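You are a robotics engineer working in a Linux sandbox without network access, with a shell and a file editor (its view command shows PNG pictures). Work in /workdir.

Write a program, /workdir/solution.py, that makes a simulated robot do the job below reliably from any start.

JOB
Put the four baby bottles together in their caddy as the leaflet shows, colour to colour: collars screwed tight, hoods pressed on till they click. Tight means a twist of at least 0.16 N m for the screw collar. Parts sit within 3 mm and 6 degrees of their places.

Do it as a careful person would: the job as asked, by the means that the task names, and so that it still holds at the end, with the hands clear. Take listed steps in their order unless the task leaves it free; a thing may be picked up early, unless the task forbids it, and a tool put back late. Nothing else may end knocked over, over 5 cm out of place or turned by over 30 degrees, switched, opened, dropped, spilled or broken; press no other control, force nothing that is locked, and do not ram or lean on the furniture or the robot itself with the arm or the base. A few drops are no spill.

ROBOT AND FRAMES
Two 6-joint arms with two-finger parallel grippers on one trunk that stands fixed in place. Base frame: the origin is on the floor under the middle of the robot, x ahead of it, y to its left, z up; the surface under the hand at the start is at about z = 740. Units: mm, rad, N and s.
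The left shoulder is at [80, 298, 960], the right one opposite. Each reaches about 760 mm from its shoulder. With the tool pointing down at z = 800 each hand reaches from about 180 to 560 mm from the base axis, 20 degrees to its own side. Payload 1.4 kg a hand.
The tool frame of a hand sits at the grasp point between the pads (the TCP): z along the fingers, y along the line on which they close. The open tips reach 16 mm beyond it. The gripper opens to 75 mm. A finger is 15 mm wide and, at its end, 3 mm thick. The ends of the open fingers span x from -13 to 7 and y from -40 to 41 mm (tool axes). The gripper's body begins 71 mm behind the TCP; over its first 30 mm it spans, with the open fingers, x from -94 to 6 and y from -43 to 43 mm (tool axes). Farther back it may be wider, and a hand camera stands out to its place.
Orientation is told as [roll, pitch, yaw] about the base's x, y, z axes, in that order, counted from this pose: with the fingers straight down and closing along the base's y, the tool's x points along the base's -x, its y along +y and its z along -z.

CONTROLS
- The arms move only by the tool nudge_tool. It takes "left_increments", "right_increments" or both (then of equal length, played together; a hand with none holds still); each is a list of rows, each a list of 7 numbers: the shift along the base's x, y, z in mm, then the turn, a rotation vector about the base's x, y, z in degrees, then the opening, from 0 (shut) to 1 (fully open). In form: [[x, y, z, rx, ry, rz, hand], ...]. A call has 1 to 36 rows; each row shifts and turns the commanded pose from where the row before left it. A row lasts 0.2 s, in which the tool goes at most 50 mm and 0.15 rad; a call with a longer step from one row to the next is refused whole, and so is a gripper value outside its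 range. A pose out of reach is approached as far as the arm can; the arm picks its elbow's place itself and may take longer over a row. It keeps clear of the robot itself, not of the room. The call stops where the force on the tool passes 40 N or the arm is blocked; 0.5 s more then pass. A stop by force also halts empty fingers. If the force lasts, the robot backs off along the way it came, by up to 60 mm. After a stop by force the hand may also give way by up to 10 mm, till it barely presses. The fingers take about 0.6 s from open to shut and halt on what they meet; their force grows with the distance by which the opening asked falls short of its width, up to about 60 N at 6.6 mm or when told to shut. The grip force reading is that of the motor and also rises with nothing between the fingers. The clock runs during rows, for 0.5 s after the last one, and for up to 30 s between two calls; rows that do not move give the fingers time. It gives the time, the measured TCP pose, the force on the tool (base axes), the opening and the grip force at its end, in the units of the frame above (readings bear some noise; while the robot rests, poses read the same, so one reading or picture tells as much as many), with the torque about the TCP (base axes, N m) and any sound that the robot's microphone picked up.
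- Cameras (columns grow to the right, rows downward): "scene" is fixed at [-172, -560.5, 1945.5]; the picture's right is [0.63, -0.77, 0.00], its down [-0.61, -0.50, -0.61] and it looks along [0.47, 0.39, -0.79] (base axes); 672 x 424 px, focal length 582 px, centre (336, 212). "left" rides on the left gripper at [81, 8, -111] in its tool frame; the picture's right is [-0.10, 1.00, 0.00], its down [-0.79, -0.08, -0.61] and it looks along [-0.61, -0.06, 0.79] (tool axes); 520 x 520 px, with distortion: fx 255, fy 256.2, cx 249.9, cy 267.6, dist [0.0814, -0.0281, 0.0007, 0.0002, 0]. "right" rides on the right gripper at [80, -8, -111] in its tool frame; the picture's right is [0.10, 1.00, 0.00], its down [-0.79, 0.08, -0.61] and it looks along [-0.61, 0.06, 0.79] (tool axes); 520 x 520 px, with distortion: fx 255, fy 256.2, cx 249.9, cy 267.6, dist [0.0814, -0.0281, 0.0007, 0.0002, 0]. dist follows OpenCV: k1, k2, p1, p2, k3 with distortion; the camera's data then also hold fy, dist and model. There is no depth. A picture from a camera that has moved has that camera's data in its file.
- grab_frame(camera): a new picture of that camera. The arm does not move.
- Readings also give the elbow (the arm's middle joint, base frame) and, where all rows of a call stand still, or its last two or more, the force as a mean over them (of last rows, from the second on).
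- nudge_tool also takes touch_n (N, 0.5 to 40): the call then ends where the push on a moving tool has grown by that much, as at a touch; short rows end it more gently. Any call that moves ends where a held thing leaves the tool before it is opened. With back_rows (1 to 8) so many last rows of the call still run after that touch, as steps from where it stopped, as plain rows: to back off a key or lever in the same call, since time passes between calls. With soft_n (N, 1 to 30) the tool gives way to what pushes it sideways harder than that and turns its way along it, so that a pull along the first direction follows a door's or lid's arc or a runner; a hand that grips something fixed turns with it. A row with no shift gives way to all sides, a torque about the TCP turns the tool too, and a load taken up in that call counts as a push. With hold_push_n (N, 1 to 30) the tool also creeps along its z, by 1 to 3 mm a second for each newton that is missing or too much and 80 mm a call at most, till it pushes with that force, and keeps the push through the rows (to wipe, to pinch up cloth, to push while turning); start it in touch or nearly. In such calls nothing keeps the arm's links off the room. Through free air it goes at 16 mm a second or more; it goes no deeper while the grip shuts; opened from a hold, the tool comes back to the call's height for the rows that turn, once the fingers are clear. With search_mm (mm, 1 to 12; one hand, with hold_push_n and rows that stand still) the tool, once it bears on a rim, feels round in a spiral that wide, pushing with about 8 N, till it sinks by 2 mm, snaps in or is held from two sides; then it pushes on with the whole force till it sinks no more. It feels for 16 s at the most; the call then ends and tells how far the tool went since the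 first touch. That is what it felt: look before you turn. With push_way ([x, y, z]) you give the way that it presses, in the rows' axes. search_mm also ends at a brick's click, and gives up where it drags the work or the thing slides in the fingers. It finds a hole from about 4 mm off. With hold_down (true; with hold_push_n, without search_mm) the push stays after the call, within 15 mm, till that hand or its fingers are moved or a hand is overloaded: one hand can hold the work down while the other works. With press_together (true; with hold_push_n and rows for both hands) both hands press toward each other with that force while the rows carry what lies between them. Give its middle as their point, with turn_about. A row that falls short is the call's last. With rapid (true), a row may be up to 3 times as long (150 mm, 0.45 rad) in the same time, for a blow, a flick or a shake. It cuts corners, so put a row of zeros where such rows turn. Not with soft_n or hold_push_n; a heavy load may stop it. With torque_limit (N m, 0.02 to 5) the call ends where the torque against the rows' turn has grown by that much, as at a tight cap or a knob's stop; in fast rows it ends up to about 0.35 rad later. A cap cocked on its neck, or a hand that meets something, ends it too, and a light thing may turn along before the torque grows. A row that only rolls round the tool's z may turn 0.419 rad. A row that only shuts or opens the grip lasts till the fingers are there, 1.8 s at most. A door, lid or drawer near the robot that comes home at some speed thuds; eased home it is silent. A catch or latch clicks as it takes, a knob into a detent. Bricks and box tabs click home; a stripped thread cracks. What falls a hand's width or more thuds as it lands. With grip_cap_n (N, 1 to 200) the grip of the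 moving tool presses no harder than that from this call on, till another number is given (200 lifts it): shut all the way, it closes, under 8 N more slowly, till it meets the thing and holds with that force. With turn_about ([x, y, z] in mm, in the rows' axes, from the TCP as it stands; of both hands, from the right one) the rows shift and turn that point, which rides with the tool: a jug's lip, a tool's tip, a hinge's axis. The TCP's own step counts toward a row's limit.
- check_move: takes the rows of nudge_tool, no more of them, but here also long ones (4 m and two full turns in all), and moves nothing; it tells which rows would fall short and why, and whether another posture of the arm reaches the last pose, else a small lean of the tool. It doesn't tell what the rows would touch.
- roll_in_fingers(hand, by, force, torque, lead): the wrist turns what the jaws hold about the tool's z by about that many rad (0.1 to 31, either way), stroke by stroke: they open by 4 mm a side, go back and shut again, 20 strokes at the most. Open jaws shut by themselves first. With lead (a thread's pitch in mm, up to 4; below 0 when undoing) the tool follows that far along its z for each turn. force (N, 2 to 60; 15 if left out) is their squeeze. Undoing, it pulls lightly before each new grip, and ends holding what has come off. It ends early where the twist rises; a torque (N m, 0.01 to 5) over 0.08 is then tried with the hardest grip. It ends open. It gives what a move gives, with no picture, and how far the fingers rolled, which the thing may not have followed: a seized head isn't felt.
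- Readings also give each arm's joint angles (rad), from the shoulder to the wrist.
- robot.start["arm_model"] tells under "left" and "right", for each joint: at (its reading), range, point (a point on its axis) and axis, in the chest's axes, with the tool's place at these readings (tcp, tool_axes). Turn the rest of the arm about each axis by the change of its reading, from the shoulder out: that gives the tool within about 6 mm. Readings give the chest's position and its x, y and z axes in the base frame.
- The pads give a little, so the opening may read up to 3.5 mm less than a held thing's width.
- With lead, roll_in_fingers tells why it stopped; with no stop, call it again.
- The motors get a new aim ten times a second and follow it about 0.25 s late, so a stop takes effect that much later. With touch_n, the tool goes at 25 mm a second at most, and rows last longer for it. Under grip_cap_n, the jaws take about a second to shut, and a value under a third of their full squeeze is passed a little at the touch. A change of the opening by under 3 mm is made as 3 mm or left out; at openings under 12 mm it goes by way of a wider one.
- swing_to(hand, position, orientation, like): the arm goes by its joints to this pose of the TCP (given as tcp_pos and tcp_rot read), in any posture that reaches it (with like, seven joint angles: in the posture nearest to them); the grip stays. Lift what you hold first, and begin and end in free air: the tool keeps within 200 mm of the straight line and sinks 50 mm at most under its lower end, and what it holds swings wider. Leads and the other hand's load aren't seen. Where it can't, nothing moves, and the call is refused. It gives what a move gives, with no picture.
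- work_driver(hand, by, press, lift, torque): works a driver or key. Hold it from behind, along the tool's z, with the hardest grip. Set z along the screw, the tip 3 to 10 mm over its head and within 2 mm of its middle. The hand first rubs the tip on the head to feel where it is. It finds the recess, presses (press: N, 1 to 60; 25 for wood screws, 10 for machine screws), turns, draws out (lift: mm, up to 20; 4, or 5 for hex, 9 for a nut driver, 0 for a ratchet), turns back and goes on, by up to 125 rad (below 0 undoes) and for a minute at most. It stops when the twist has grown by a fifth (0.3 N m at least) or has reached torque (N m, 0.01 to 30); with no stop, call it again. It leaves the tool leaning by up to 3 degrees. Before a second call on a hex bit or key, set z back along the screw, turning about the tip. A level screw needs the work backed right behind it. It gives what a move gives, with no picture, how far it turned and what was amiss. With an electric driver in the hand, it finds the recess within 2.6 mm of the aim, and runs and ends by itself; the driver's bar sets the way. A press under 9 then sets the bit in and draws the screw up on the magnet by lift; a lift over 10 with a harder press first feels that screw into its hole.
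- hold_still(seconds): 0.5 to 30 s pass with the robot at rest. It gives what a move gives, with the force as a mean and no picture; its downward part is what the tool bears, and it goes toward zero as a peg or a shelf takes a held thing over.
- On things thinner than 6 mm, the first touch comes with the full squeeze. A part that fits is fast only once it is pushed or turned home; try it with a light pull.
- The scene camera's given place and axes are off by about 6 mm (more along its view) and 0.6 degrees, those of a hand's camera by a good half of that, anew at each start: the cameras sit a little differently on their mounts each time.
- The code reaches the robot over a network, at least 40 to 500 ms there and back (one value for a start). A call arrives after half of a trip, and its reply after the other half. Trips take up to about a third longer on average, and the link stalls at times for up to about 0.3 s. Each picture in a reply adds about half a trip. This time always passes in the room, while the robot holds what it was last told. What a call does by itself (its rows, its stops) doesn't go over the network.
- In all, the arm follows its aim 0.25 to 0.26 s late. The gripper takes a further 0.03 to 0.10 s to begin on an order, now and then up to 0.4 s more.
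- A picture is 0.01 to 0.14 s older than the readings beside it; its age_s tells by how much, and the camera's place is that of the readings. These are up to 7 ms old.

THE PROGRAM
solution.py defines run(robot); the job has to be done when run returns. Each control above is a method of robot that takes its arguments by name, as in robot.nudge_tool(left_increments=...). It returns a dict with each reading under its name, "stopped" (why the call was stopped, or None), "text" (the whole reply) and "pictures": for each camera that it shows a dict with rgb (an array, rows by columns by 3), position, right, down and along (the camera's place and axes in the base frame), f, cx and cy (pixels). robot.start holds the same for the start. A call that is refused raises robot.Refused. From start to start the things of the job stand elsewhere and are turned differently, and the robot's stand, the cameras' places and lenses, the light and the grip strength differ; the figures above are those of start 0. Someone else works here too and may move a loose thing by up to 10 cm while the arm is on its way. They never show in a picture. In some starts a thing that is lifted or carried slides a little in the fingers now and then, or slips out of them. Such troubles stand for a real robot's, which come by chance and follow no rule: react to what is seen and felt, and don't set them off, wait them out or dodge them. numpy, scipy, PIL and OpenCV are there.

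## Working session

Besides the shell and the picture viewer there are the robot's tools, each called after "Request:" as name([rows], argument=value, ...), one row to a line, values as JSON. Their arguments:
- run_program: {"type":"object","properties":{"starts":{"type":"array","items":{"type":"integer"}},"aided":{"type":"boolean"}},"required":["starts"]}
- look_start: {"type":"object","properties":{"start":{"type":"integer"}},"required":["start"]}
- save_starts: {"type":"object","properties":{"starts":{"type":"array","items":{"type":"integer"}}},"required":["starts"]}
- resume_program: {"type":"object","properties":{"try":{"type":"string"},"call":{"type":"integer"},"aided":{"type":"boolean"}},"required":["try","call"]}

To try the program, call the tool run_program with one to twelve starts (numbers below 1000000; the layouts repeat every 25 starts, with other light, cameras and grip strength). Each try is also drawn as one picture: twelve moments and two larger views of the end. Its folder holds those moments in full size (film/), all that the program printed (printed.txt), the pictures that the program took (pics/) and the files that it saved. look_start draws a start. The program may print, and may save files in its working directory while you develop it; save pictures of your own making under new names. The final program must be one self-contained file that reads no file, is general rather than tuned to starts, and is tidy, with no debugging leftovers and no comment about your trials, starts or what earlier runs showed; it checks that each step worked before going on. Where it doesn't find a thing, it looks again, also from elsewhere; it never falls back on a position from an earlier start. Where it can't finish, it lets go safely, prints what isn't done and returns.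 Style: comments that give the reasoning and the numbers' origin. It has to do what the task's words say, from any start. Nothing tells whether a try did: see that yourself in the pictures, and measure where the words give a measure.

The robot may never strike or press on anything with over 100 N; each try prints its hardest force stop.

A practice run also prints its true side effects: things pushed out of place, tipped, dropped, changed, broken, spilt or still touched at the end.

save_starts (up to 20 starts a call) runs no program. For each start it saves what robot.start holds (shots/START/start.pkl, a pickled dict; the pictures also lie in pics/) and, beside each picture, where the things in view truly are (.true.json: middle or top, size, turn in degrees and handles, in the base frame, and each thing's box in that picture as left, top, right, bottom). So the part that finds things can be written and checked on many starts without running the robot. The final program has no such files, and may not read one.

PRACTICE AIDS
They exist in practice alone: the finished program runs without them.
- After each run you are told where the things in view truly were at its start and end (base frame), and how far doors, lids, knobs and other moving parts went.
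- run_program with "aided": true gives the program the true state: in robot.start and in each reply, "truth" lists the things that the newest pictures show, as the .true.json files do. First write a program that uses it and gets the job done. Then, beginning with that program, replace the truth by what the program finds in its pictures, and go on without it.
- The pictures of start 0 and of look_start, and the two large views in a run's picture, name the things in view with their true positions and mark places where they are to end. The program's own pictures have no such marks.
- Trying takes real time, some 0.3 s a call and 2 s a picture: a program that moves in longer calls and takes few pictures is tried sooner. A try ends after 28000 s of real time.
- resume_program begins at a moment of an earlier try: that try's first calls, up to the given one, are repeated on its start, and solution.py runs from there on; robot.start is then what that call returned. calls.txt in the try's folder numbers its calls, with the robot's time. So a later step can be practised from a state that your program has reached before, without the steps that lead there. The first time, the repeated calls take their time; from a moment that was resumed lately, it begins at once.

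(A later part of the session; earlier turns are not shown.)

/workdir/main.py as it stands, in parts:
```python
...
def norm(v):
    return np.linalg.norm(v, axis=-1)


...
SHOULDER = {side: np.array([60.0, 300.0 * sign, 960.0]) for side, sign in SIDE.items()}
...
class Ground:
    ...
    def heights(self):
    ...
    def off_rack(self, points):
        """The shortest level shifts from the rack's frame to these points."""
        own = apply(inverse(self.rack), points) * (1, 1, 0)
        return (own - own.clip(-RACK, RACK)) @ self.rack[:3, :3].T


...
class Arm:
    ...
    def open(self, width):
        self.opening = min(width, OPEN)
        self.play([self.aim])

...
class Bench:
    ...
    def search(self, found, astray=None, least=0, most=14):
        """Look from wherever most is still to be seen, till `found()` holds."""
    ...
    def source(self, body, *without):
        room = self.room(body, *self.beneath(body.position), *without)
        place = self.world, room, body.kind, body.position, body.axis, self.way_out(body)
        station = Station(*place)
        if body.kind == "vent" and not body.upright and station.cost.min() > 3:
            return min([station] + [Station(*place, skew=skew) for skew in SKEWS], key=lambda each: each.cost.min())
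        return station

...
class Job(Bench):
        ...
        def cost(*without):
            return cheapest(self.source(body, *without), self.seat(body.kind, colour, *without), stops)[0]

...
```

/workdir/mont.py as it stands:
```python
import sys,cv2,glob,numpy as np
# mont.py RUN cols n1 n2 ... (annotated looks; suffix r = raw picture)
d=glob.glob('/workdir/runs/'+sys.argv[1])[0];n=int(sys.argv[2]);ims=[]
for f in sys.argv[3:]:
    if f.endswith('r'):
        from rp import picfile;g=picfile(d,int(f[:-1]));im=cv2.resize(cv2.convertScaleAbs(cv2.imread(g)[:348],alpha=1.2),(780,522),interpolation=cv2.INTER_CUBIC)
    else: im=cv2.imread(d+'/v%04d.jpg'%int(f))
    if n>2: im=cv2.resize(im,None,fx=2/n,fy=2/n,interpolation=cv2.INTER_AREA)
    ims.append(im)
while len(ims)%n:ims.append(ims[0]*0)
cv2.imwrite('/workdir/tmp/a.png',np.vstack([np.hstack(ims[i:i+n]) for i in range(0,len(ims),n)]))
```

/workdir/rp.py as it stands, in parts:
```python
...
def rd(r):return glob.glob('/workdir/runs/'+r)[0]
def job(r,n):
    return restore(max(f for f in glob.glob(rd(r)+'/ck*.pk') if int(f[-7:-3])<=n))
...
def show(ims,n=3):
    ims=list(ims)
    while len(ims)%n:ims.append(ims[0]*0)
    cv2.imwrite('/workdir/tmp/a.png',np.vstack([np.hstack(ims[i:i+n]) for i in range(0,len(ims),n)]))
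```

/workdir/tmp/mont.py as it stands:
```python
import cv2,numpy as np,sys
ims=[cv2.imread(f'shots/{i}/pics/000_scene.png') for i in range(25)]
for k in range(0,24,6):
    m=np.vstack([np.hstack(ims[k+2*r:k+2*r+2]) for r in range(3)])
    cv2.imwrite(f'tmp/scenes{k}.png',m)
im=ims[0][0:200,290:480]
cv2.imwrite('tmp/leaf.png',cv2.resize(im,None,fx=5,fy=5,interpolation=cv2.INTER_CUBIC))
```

```bash
cd /workdir && W=250 ./lg 053_start21 172 356 'take|approach|TROUBLE|shut|put|line|look' | cut -c1-250 | head -60; ./py mont.py 053_start21 4 $(awk -F'[(,]' '$2>=195 && $2<=340 {print $2}' runs/053_start21/q.txt | awk 'NR%3==1' | head -12)
```

```text
 172 306 look l n2 sig [0.3 0.3 0.3] load UNSEEN in [55.8 -0. 47.6] a-54.2 w52.8 at [514. 48.5 778.4] T [6.6 1.8 -13.3] tilt 4 - - | -yellow cup [512. 48. 740.3] t0 s33 T [4.5 -0.1 -0.3] tilt 0
 178 317 look l n2 sig [0.3 0.3 0.3] load UNSEEN in [55.8 -0. 47.6] a-54.2 w52.8 at [513.1 47.3 778.4] T [6.9 1.4 -14.3] tilt 3 - - | -yellow cup [512. 48. 740.3] t0 s33 T [4.5 -0.1 -0.3] tilt 0
 180 320 look l n3 sig [0.3 0.3 0.3] load UNSEEN in [55.8 -0. 47.6] a-54.2 w52.8 at [512.3 48.6 778.1] T [6.7 0.1 -14.] tilt 3 - - | -yellow cup [512. 48. 740.3] t0 s33 T [4.5 -0.1 -0.3] tilt 0
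 181 323 line [8.4 -3.5 14.7] w 52.8
 182 324 line [7.8 -1.3 26.2] w 52.8
 183 324 look l n1 sig [0.3 0.3 0.3] load UNSEEN in [55.8 -0. 47.6] a-54.2 w52.8 at [519.4 45.8 774.6] T [6.3 4.1 -13.2] tilt 7 - - | -yellow cup [512. 48. 740.3] t0 s33 T [4.5 -0.1 -0.3] tilt 0
 188 334 look l n2 sig [0.3 0.3 0.3] load UNSEEN in [55.8 -0. 47.6] a-54.2 w52.8 at [514.9 48. 778.9] T [7.5 1.8 -13.8] tilt 5 - - | -yellow cup [512. 48. 740.3] t0 s33 T [4.5 -0.1 -0.3] tilt 0
 189 337 line [12.1 -3.7 15.] w 52.8
 190 338 line [8.2 -3.2 25.] w 52.8
 191 338 look l n1 sig [0.3 0.3 0.3] load UNSEEN in [55.8 -0. 47.6] a-54.2 w52.8 at [520.3 45.9 772.8] T [7.1 4.5 -13.3] tilt 8 - - | -yellow cup [512. 48. 740.3] t0 s33 T [4.5 -0.1 -0.3] tilt 0
 197 350 look l n4 sig [0.2 0.1 0.2] load UNSEEN in [55.8 -0. 47.6] a-54.2 w52.8 at [509.4 48.2 774.4] T [6.3 -0.6 -13.4] tilt 1 - - | -yellow cup [511.9 48.1 740.3] t0 s33 T [4.6 -0.2 -0.3] tilt 0
 203 362 look l n4 sig [0.2 0.1 0.2] load UNSEEN in [55.8 -0. 47.6] a-54.2 w52.8 at [509.3 48.3 778.2] T [6.3 -0.7 -13.1] tilt 1 - - | -yellow cup [511.9 48.2 740.3] t0 s33 T [4.6 -0.3 -0.3] tilt 0
 204 365 line [6.9 -3.8 13.5] w 52.8
 205 366 line [7.9 -4.8 27.6] w 52.4
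 206 366 look l n2 sig [0.2 0.2 0.2] load UNSEEN in [55.8 -0. 47.6] a-54.2 w52.4 at [519.5 44.2 775.4] T [4.9 3.5 -13.2] tilt 5 - - | -yellow cup [511.8 48.2 740.4] t0 s33 T [4.6 -0.3 -0.4] tilt 0
 212 378 look l n3 sig [0.3 0.2 0.2] load UNSEEN in [55.8 -0. 47.6] a-54.2 w52.4 at [512.2 48. 780.1] T [6.9 0.7 -14.] tilt 3 - - | -yellow cup [511.8 48.3 740.4] t0 s33 T [4.6 -0.4 -0.4] tilt 0
 216 385 look l n2 sig [0.3 0.3 0.2] load UNSEEN in [55.8 -0. 47.6] a-54.2 w52.4 at [512. 49.3 777.2] T [6.4 -0.2 -14.1] tilt 2 - - | -yellow cup [511.8 48.3 740.4] t0 s33 T [4.6 -0.4 -0.4] tilt 0
 217 388 line [7.9 -5.1 15.] w 52.4
 218 389 line [7.2 -4.2 28.4] w 52.4
 219 389 look l n2 sig [0.3 0.3 0.2] load UNSEEN in [55.8 -0. 47.6] a-54.2 w52.4 at [518.9 45.3 775.8] T [5.5 3.4 -13.6] tilt 5 - - | -yellow cup [511.8 48.3 740.4] t0 s33 T [4.6 -0.4 -0.4] tilt 0
 222 394 look l n2 sig [0.3 0.3 0.2] load UNSEEN in [55.8 -0. 47.6] a-54.2 w52.4 at [514. 47.2 779.4] T [6.8 0.9 -14.3] tilt 4 - - | -yellow cup [511.8 48.3 740.4] t0 s33 T [4.6 -0.4 -0.4] tilt 0
 225 399 look l n3 sig [0.3 0.3 0.2] load UNSEEN in [55.8 -0. 47.6] a-54.2 w52.1 at [511.7 47.9 777.] T [7.4 0.7 -14.] tilt 3 - - | -yellow cup [511.8 48.3 740.4] t0 s33 T [4.6 -0.4 -0.4] tilt 0
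 231 411 look l n3 sig [0.3 0.3 0.2] load UNSEEN in [55.8 -0. 47.6] a-54.2 w52.1 at [510.5 47.4 774.7] T [6.9 -0.3 -14.7] tilt 2 - - | -yellow cup [511.8 48.3 740.4] t0 s33 T [4.6 -0.4 -0.4] tilt 0
 234 418 line [9.8 -4.1 15.5] w 52.1
 235 420 line [8.6 -5. 27.8] w 52.1
 236 420 look l n2 sig [0.3 0.3 0.2] load UNSEEN in [55.8 -0. 47.6] a-54.2 w52.1 at [519.8 43.9 775.] T [6.7 4.3 -13.5] tilt 8 - - | -yellow cup [511.9 48.4 740.4] t0 s33 T [4.6 -0.5 -0.4] tilt 0
 242 432 look l n4 sig [0.2 0.1 0.2] load UNSEEN in [55.8 -0. 47.6] a-54.2 w52.1 at [511.1 45.8 777.7] T [6.3 0.3 -14.7] tilt 2 - - | -yellow cup [511.8 48.4 740.5] t0 s33 T [4.7 -0.6 -0.5] tilt 0
 248 443 look l n3 sig [0.2 0.2 0.2] load UNSEEN in [55.8 -0. 47.6] a-54.2 w52.1 at [506.9 47.3 775.2] T [9.8 0.8 -14.1] tilt 4 - - | -yellow cup [511.8 48.5 740.5] t0 s33 T [4.7 -0.6 -0.5] tilt 0
 254 454 look l n4 sig [0.2 0.1 0.1] load UNSEEN in [55.8 -0. 47.6] a-54.2 w52.1 at [508.1 46.6 776.4] T [8.9 0. -14.3] tilt 3 - - | -yellow cup [511.8 48.5 740.5] t0 s33 T [4.7 -0.6 -0.5] tilt 0
 255 458 line [6.2 -4.9 13.9] w 52.1
 256 459 line [6.2 -6.4 29.4] w 52.1
 257 459 look l n2 sig [0.2 0.2 0.2] load UNSEEN in [55.8 -0. 47.6] a-54.2 w52.1 at [518.1 43.2 777.5] T [5.4 3.3 -14.3] tilt 5 - - | -yellow cup [511.8 48.5 740.5] t0 s33 T [4.7 -0.6 -0.5] tilt 0
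 263 471 look l n3 sig [0.2 0.2 0.2] load UNSEEN in [55.8 -0. 47.6] a-54.2 w52.1 at [516. 43.5 780.9] T [7.2 3.6 -14.6] tilt 6 - - | -yellow cup [511.8 48.5 740.5] t0 s33 T [4.7 -0.6 -0.5] tilt 0
 269 482 look l n3 sig [0.2 0.2 0.2] load UNSEEN in [55.8 -0. 47.6] a-54.2 w52.1 at [512.1 45.4 775.1] T [7.7 0.6 -15.] tilt 4 - - | -yellow cup [511.8 48.5 740.5] t0 s33 T [4.7 -0.6 -0.5] tilt 0
 275 494 look l n3 sig [0.2 0.2 0.2] load UNSEEN in [55.8 -0. 47.6] a-54.2 w51.7 at [512.6 45.2 777.3] T [7.6 0.4 -15.3] tilt 3 - - | -yellow cup [511.8 48.5 740.5] t0 s33 T [4.7 -0.6 -0.5] tilt 0
 280 506 line [15. -6.6 16.1] w 51.7
 281 507 line [15.3 -9.9 30.6] w 51.7
 282 507 look l n1 sig [0.3 0.3 0.2] load UNSEEN in [55.8 -0. 47.6] a-54.2 w51.7 at [527.3 40.1 778.4] T [6.4 7.7 -13.3] tilt 12 - - | -yellow cup [511.8 48.5 740.5] t0 s33 T [4.7 -0.6 -0.5] tilt 0
 288 519 look l n3 sig [0.3 0.3 0.2] load UNSEEN in [55.8 -0. 47.6] a-54.2 w51.7 at [517.4 46.5 782.5] T [9.4 8.5 -11.8] tilt 15 - - | -yellow cup [511.8 48.5 740.5] t0 s33 T [4.7 -0.6 -0.5] tilt 0
 294 531 look l n0 sig [0.4 0.4 0.5] load UNSEEN in [55.8 -0. 47.6] a-54.2 w51.7 at [517.6 48.6 781.8] T [10. 6.9 -10.9] tilt 16 - - | -yellow cup [511.8 48.5 740.5] t0 s33 T [4.7 -0.6 -0.5] tilt 0
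 300 542 look l n2 sig [0.3 0.3 0.2] load UNSEEN in [55.8 -0. 47.6] a-54.2 w51.7 at [517.5 46.8 782.5] T [10. 8.7 -11.5] tilt 16 - - | -yellow cup [511.8 48.5 740.5] t0 s33 T [4.7 -0.7 -0.5] tilt 0
 306 557 line [27.2 -10.5 23.2] w 50.5
 307 558 line [23.4 -9.3 28.1] w 50.2
 308 558 look l n1 sig [0.4 0.3 0.3] load UNSEEN in [55.8 -0. 47.6] a-54.2 w50.2 at [534.5 38.2 776.2] T [11.2 16.9 -6.3] tilt 28 - - | -yellow cup [511.8 48.5 740.5] t0 s33 T [4.7 -0.6 -0.5] tilt 0
 311 564 TROUBLE the left arm stopped: something is in the way
 313 567 look l n3 sig [0.3 0.3 0.3] load UNSEEN in [55.8 -0. 47.6] a-54.2 w49.0 at [486.8 65.5 798.4] T [17.5 8.5 -14.] tilt 18 - - | -yellow cup [511.8 48.5 740.5] t0 s33 T [4.7 -0.6 -0.5] tilt 0
 313 567 put q [-66. 44. 235. -62. 157. -1.]
 316 574 look l n0 load UNSEEN in [55.8 -0. 47.6] a-54.2 w49.0 at [402.8 589.2 761.8] T [1.3 14.8 -13.8] tilt 20 - -
 320 584 TROUBLE the left arm stopped: something is in the way
 322 586 look l n0 load UNSEEN in [55.8 -0. 47.6] a-54.2 w49.0 at [423.6 579.7 780.2] T [-2.1 9. -16.3] tilt 16 - -
 322 586 put q [-18. 47. 231. -60. 163. 4.]
 325 592 look l n2 load UNSEEN in [55.8 -0. 47.6] a-54.2 w47.9 at [502.8 389.2 762.3] T [5.9 12.6 -14.6] tilt 19 - -
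 328 598 TROUBLE the left arm stopped: something is in the way
 330 600 look l n1 load UNSEEN in [55.8 -0. 47.6] a-54.2 w47.9 at [517. 391.9 779.8] T [3.3 9.8 -15.9] tilt 16 - -
 330 600 put q [98. 53. 218. -54. 149. -4.]
 332 607 look l n6 load UNSEEN in [55.8 -0. 47.6] a-54.2 w47.9 at [320.2 -103.8 762.4] T [17.3 3.8 -14.7] tilt 19 - -
 338 620 TROUBLE the left arm stopped: something is in the way
 340 623 look l n4 load UNSEEN in [55.8 -0. 47.6] a-54.2 w47.5 at [330.4 -115.9 778.9] T [16.1 6.8 -14.2] tilt 19 - -
 340 623 put q [-5. 52. 222. -56. 163. 4.]
 343 631 look l n1 load UNSEEN in [55.8 -0. 47.6] a-54.2 w47.5 at [529.8 331.7 762.4] T [7.4 13.4 -13.7] tilt 22 - -
```

```bash
cd /workdir && for d in runs/044_* runs/052_* runs/053_*; do r=${d#runs/}; echo "$r loads $(grep -c ' load ' $d/log.txt) unseen $(grep -c UNSEEN $d/log.txt) left $(grep -c '!!.*left the tool' $d/log.txt) thud $(grep -c '!!.*thud' $d/log.txt) takes $(grep -c ' take ' $d/log.txt)"; done | column -c 200
cat > tmp/i4.py <<'EOF'
import glob,re,numpy as np
for d in sorted(glob.glob('runs/044_*')+glob.glob('runs/052_*')+glob.glob('runs/053_*')):
    first=None;done=False
    for l in open(d+'/log.txt'):
        if ' take ' in l: first=None;done=False;tk=l
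        if ' approach ' in l: kind=l.split()[5]
        m=re.search(r'load (\w+) in \[(.*?)\] a(\S+) w(\S+) at \[.*?\] (true-est \[(.*?)\] tilt (\d+))?',l)
        if m and not done:
            p=np.array(m[2].split(),float);a=float(m[3]);T=np.array(m[6].split(),float) if m[6] else None
            if first is None:first=(p,a,T)
            dT=np.linalg.norm(T-first[2]) if T is not None and first[2] is not None else 0
            if np.linalg.norm(p-first[0])>5 or abs(a-first[1])>8 or m[1]=='UNSEEN' and dT>7:
                print(d[5:],l.split()[0],kind,m[1],'d',(p-first[0]).round(1),'da',round(a-first[1]),'dT',round(dT,1),'w',m[4]);done=True
EOF
python3 tmp/i4.py
```

```text
044_start0 910 collar ok d [ 1.8 -0.1 -2.8] da -9 dT 6.7 w 53.8
044_start0 1163 hood ok d [-1.5  0.   5.4] da -4 dT 0 w 51.2
044_start1 234 vent ok d [ 1.5  0.1 -2. ] da 12 dT 6.4 w 23.4
044_start1 383 vent ok d [ 0.  -0.5  5.8] da 0 dT 6.4 w 23.1
044_start1 466 vent ok d [-2.2  0.3  1.5] da 17 dT 20.5 w 23.1
044_start2 1075 hood ok d [ 2.1  0.  -5.1] da -8 dT 0 w 53.1
044_start2 1119 hood UNSEEN d [-1.   0.2  1.1] da 2 dT 81.7 w 52.6
044_start3 956 hood UNSEEN d [ 0.2 -0.3  3.6] da -4 dT 11.4 w 53.7
044_start3 1031 hood UNSEEN d [ 1.3 -0.4  3.5] da -5 dT 9.0 w 54.3
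044_start5 278 vent ok d [-4.2 -0.2  4.1] da 6 dT 13.7 w 22.0
044_start7 578 collar ok d [ 1.4 -0.1 -0.6] da -13 dT 5.2 w 54.0
044_start7 1118 hood ok d [-2.1 -0.2  8.4] da -3 dT 0 w 51.8
052_start14 1091 collar ok d [ 0.7 -0.4 -2.1] da -10 dT 6.9 w 52.2
052_start15 511 collar ok d [ 0.8 -0.2 -0.4] da -8 dT 0 w 52.7
052_start9 1051 hood UNSEEN d [0. 0. 0.] da 0 dT 83.4 w 54.3
053_start10 223 vent UNSEEN d [0. 0. 0.] da 0 dT 39.4 w 23.1
053_start12 59 bottle ok d [-2.5 -0.8 13.5] da 6 dT 6.4 w 53.1
053_start14 466 teat ok d [-6.2 -0.3  5.6] da 25 dT 24.4 w 25.4
053_start14 578 teat UNSEEN d [-0.3  0.1  0.1] da 0 dT 12.6 w 29.4
053_start16 235 vent ok d [-0.5 -0.1  5.1] da -6 dT 5.6 w 8.4
053_start17 670 collar ok d [-2.7 -0.1  1.6] da 15 dT 0 w 52.7
053_start19 253 vent ok d [-3.8  0.1 -4.3] da -1 dT 6.9 w 8.4
053_start19 682 collar ok d [1.1 0.  0. ] da -9 dT 5.4 w 54.0
053_start21 282 bottle UNSEEN d [0. 0. 0.] da 0 dT 7.6 w 51.7
053_start22 312 vent UNSEEN d [0. 0. 0.] da 0 dT 10.8 w 8.5bash: column: command not found
```

```bash
cd /workdir && nproc && cat > tmp/lay.py <<'EOF'
from rp import *
RUNS={**{i:f'044_start{i}' for i in range(8)},**{i:f'052_start{i}' for i in (8,9,11,13,20)},**{i:f'053_start{i}' for i in (10,12,14,15,16,17,18,19,21,22,23,24)}}
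def first(i):
    r=RUNS[i];n=[int(l.split()[0]) for l in open(rd(r)+'/log.txt') if '== fit' in l][0]
    j=job(r,n);j.fixed=j.ground.heights();return j
EOF
cat > tmp/i5.py <<'EOF'
from lay import *
from multiprocessing import Pool
def go(i):
    j=first(i);out=[]
    loose=[b for b in j.world.bodies if not b.placed and b.seen>=2]
    for b in loose:
        c=j.source(b,*loose).cost.min()
        if c>1.5:out.append(f'{b.kind} {b.position[:2].round()} r{min(norm((b.position-s)[:2]) for s in SHOULDER.values()):.0f} rk{norm(j.ground.off_rack(b.position[None])[0]):.0f} c{c:.1f}')
    return f'{i} n{len(loose)} '+'; '.join(out)
with Pool(4) as p:print('\n'.join(p.map(go,range(25))))
EOF
time PYTHONPATH=tmp ./py tmp/i5.py
```

```text
2Traceback (most recent call last):
  File "/workdir/tmp/i5.py", line 1, in <module>
    from lay import *
  File "/workdir/tmp/lay.py", line 1, in <module>
    from rp import *
  File "/workdir/rp.py", line 2, in <module>
    import devmain as M
  File "/workdir/devmain.py", line 17, in <module>
    import cv2
ModuleNotFoundError: No module named 'cv2'

real	0m0.116s
user	0m0.102s
sys	0m0.011s
```

```bash
cd /workdir && cat py; cp tmp/lay.py lay.py; sed -i 's/Pool(4)/Pool(2)/' tmp/i5.py; time ./py tmp/i5.py;  for d in runs/044_* runs/052_* runs/053_*; do r=${d#runs/}; echo -n "$r U$(grep -c UNSEEN $d/log.txt)/$(grep -c ' load ' $d/log.txt) left$(grep -c '!!.*left the tool' $d/log.txt) thud$(grep -c '!!.*thud' $d/log.txt); "; done
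```

```text
#!/bin/bash
OMP_NUM_THREADS=1 PYTHONPATH=$PYTHONPATH:/workdir exec python3 "$@"
0 n20 
1 n20 
2 n22 
3 n20 
4 n20 vent [ 624. -321.] r564 rk38 c2.3
5 n20 
6 n20 vent [ 343. -376.] r293 rk20 c3.2
7 n20 
8 n21 
9 n20 
10 n20 
11 n20 vent [ 513. -242.] r457 rk24 c3.4
12 n20 
13 n20 
14 n20 
15 n20 bottle [801. 325.] r742 rk797 c2.1; collar [ 762. -401.] r709 rk195 cinf
16 n20 vent [ 632. -496.] r605 rk62 c4.9
17 n20 vent [ 635. -345.] r576 rk48 c3.0; collar [ 740. -190.] r689 rk201 c1.6
18 n18 vent [ 663. -361.] r606 rk33 c4.5
19 n20 vent [ 615. -510.] r593 rk65 c5.7
20 n20 
21 n20 vent [ 648. -357.] r591 rk64 c4.0
22 n20 teat [ 695. -515.] r671 rk59 cinf
23 n19 
24 n20 
044_start0 U10/110 left0 thud0; 044_start1 U12/67 left1 thud0; 044_start2 U19/101 left0 thud0; 044_start3 U6/91 left0 thud0; 044_start4 U3/29 left0 thud0; 044_start5 U12/88 left0 thud0; 044_start6 U0/20 left0 thud0; 044_start7 U21/101 left0 thud0; 052_start10 U0/73 left0 thud0; 052_start11 U1/105 left1 thud0; 052_start13 U3/110 left0 thud0; 052_start14 U3/104 left0 thud0; 052_start15 U5/87 left0 thud0; 052_start16 U0/30 left0 thud0; 052_start17 U0/0 left0 thud0; 052_start18 U0/31 left0 thud0; 052_start19 U0/26 left0 thud0; 052_start20 U6/87 left0 thud0; 052_start8 U31/127 left0 thud0; 052_start9 U9/96 left0 thud0; 053_start10 U25/51 left0 thud0; 053_start12 U8/98 left0 thud0; 053_start14 U1/106 left0 thud0; 053_start15 U0/15 left0 thud0; 053_start16 U4/88 left0 thud0; 053_start17 U16/92 left0 thud0; 053_start18 U0/31 left0 thud0; 053_start19 U15/90 left0 thud0; 053_start21 U48/137 left0 thud0; 053_start22 U2/81 left0 thud0; 053_start23 U0/18 left0 thud0; 053_start24 U0/23 left0 thud1; 
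real	0m34.051s
user	1m3.745s
sys	0m0.289s
```

```bash
cd /workdir && cat > loads.py <<'EOF'
import glob,re,numpy as np
def loads(pats=('052_*','053_*')):
    out=[]
    for d in sorted(sum((glob.glob('/workdir/runs/'+p) for p in pats),[])):
        for l in open(d+'/log.txt'):
            w=l.split()
            if ' take ' in l: grip=float(w[4]);lean=float(w[6]);tn=int(w[0]);k=0
            if ' approach ' in l: colour,kind=w[4:6]
            m=re.search(r'load (\w+) in \[(.*?)\] a(\S+) w(\S+) at \[(.*?)\] (true-est \[(.*?)\] tilt (\d+))?',l)
            if m:
                out.append(dict(run=d.split('/')[-1],n=int(w[0]),tn=tn,k=k,kind=kind,colour=colour,grip=grip,lean=lean,ok=m[1]=='ok',p=np.array(m[2].split(),float),a=float(m[3]),w=float(m[4]),at=np.array(m[5].split(),float),T=np.array(m[7].split(),float) if m[7] else None,tilt=m[8],fits=l.split('|')[0].split()[-2:]));k+=1
    return out
EOF
cat > tmp/i6.py <<'EOF'
from loads import *
import collections
L=loads();c=collections.Counter((l['kind'],l['ok']) for l in L);print(c)
g=collections.defaultdict(list)
for l in L:g[l['run'],l['tn'],l['kind'],l['colour'],l['grip'],l['lean']].append('.' if l['ok'] else 'U')
for k,v in g.items():
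    if 'U' in v:print(*k,''.join(v))
EOF
./py tmp/i6.py
```

```text
Counter({('bottle', True): 380, ('vent', True): 356, ('teat', True): 330, ('collar', True): 320, ('hood', True): 143, ('vent', False): 67, ('hood', False): 41, ('bottle', False): 41, ('collar', False): 23, ('teat', False): 5})
052_start11 1360 hood yellow 5.0 24.0 ..U
052_start13 350 vent blue 2.7 66.0 ..U
052_start13 979 collar yellow 3.0 48.0 ..U...
052_start13 1215 hood yellow 5.0 30.0 ..U
052_start14 1025 collar pink 3.0 36.0 ........U.U....U...
052_start15 179 vent blue 2.7 66.0 ..UU
052_start15 393 teat tan 4.5 18.0 U..
052_start15 801 collar teal 3.0 42.0 .UU
052_start20 199 vent blue 2.7 66.0 ..UU
052_start20 798 collar purple 3.0 0.0 ..U
052_start20 1029 hood yellow 5.0 24.0 ..UUU
052_start8 45 teat tan 4.5 6.0 U.
052_start8 248 vent blue 2.7 -48.0 UUUUUUUUUUUUUUUUU
052_start8 316 vent blue 2.7 60.0 ..UU
052_start8 1126 hood pink 5.0 24.0 ..UU
052_start8 1171 hood teal 5.0 -18.0 .UU.UU
052_start8 1224 hood yellow 5.0 48.0 .UUU
052_start8 1272 hood purple 5.0 -6.0 U.
052_start8 1294 hood purple 5.0 12.0 ....U
052_start9 160 vent blue 2.7 -48.0 U..
052_start9 423 teat tan 4.5 30.0 U...
052_start9 614 collar teal 3.0 36.0 ...UUU
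052_start9 998 hood teal 5.0 6.0 ..U
052_start9 1035 hood pink 5.0 12.0 ..U
052_start9 1111 hood purple 5.0 30.0 ..UU
053_start10 208 vent blue 2.7 42.0 .U......UUUUUUUUUUUUUUUUUUUUUUUU
053_start12 267 vent blue 2.7 -48.0 .UU
053_start12 976 hood yellow 5.0 12.0 ..U
053_start12 1016 hood pink 5.0 30.0 ..U...
053_start12 1075 hood teal 5.0 18.0 .UUUU
053_start14 555 teat tan 4.5 54.0 ....U
053_start16 265 vent blue -46.0 90.0 U.
053_start16 993 hood purple 5.0 18.0 ..U
053_start16 1030 hood yellow 5.0 42.0 ..U
053_start16 1069 hood pink 5.0 24.0 ..U
053_start17 170 vent blue 2.7 -36.0 U...
053_start17 194 vent blue 2.7 -48.0 UUUU
053_start17 767 collar teal 3.0 48.0 UUUUUUUU
053_start17 1086 hood yellow 5.0 24.0 ..UU
053_start17 1131 hood teal 5.0 12.0 ..U
053_start19 186 vent blue 2.7 -48.0 U...
053_start19 211 vent blue 2.7 -48.0 UUUU
053_start19 237 vent blue -46.0 96.0 U.
053_start19 663 collar pink 3.0 12.0 .......UUU
053_start19 801 collar teal 3.0 -18.0 ..UU
053_start19 929 hood yellow 5.0 6.0 ..U
053_start19 966 hood teal 5.0 18.0 ..UU
053_start19 1009 hood pink 5.0 36.0 ..U
053_start21 147 bottle yellow 55.0 54.0 UUUUUUUUUUUUUUUUUUUUUUUUUUUUUUUUUUUUUUUUU
053_start21 526 vent blue -46.0 90.0 U.
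053_start21 640 teat tan 4.5 18.0 U..
053_start21 1345 hood teal 5.0 30.0 ..U
053_start21 1385 hood yellow 5.0 24.0 ..UUUU
053_start22 296 vent blue -46.0 126.0 UU
```

```bash
cd /workdir && cat > tmp/i7.py <<'EOF'
from rp import *
from loads import *
L=loads();ims=[]
pick=[('052_start8',248,1),('052_start8',316,3),('052_start8',1171,1),('052_start8',1224,2),('053_start12',1075,2),('053_start17',767,0),('053_start17',767,3),('052_start15',801,1),('053_start21',147,0),('053_start21',147,1),('053_start22',296,0),('053_start16',265,0),('053_start21',640,0),('053_start19',801,2),('053_start17',194,1)]
for r,tn,k in pick:
    l=next(l for l in L if (l['run'],l['tn'],l['k'])==(r,tn,k))
    im=cv2.imread(f"runs/{r}/v{l['n']:04d}.jpg")[170:522,215:567].copy();cv2.putText(im,f"{r[9:]}:{l['n']} {l['lean']:.0f}",(5,20),0,.7,(0,255,255),2);ims.append(im)
show(ims,5)
EOF
./py tmp/i7.py
```

```text
(no output)
```

View /workdir/tmp/a.png

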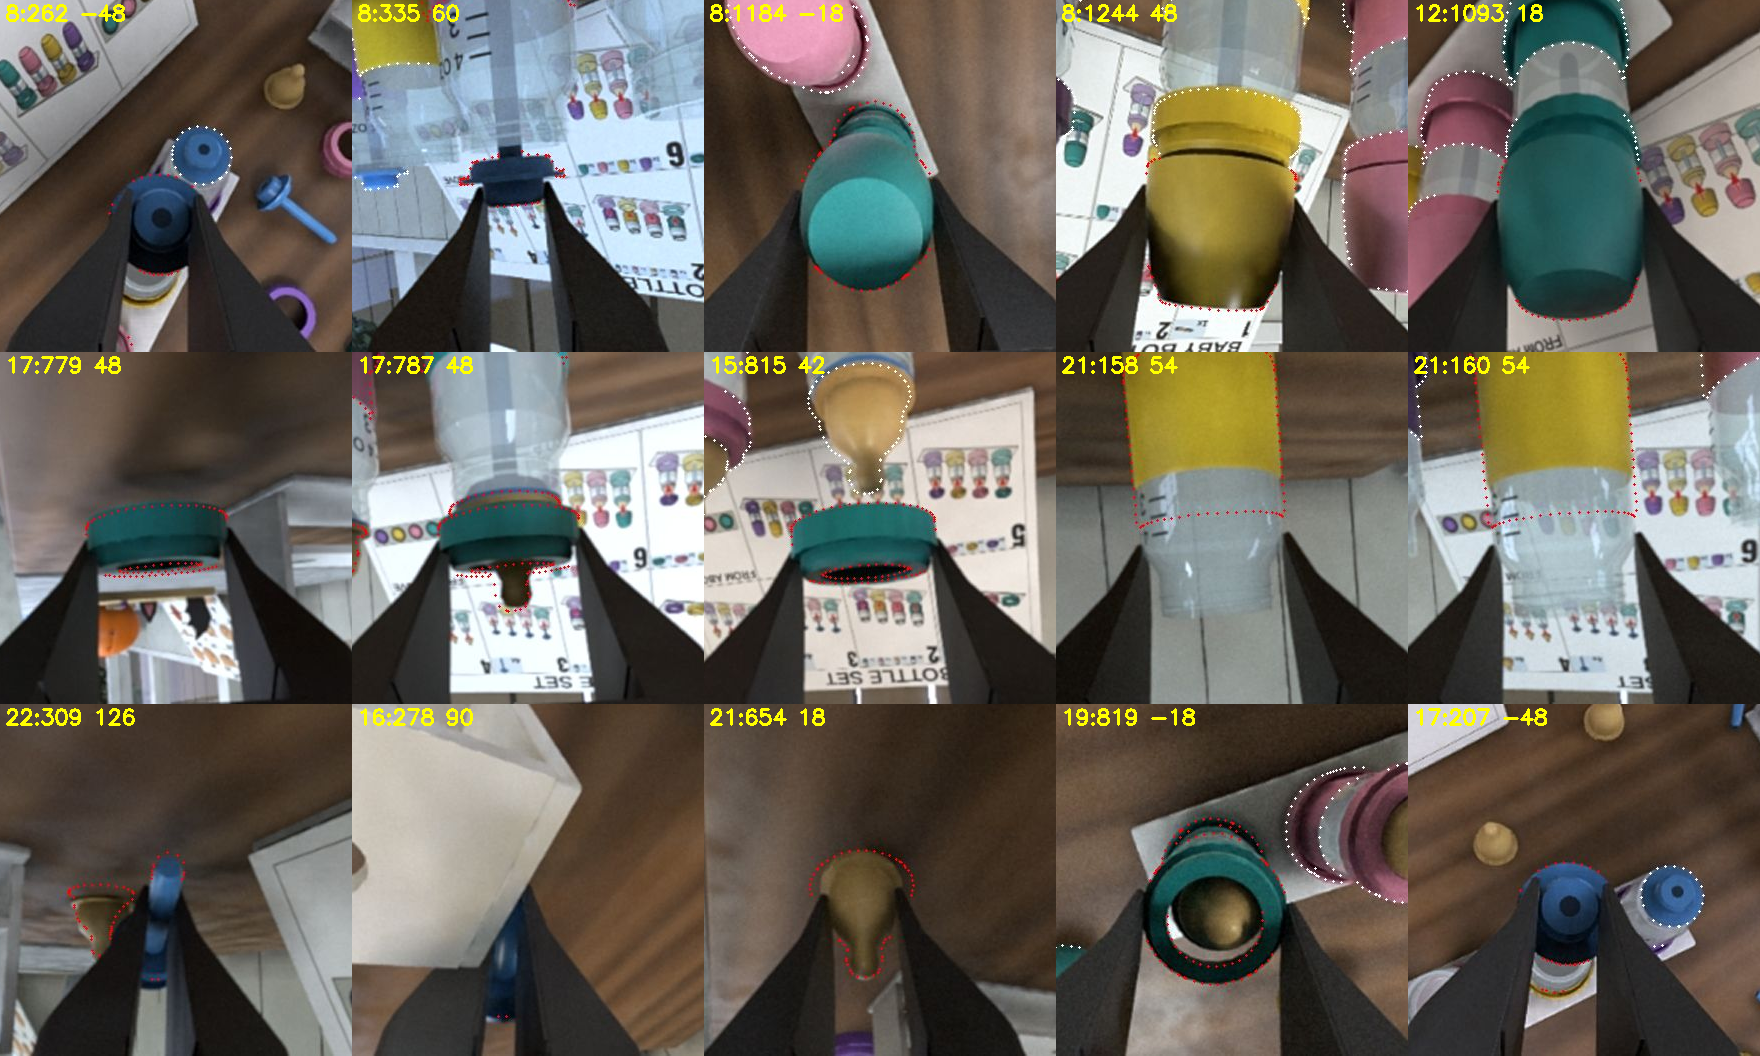

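```bash
cd /workdir && wc -l src/*.py
```

```text
   197 src/1_base.py
   366 src/2_vision.py
   462 src/3_map.py
   183 src/4_room.py
   217 src/5_arm.py
   183 src/6_plan.py
   370 src/7_bench.py
   426 src/8_job.py
  2404 total
```

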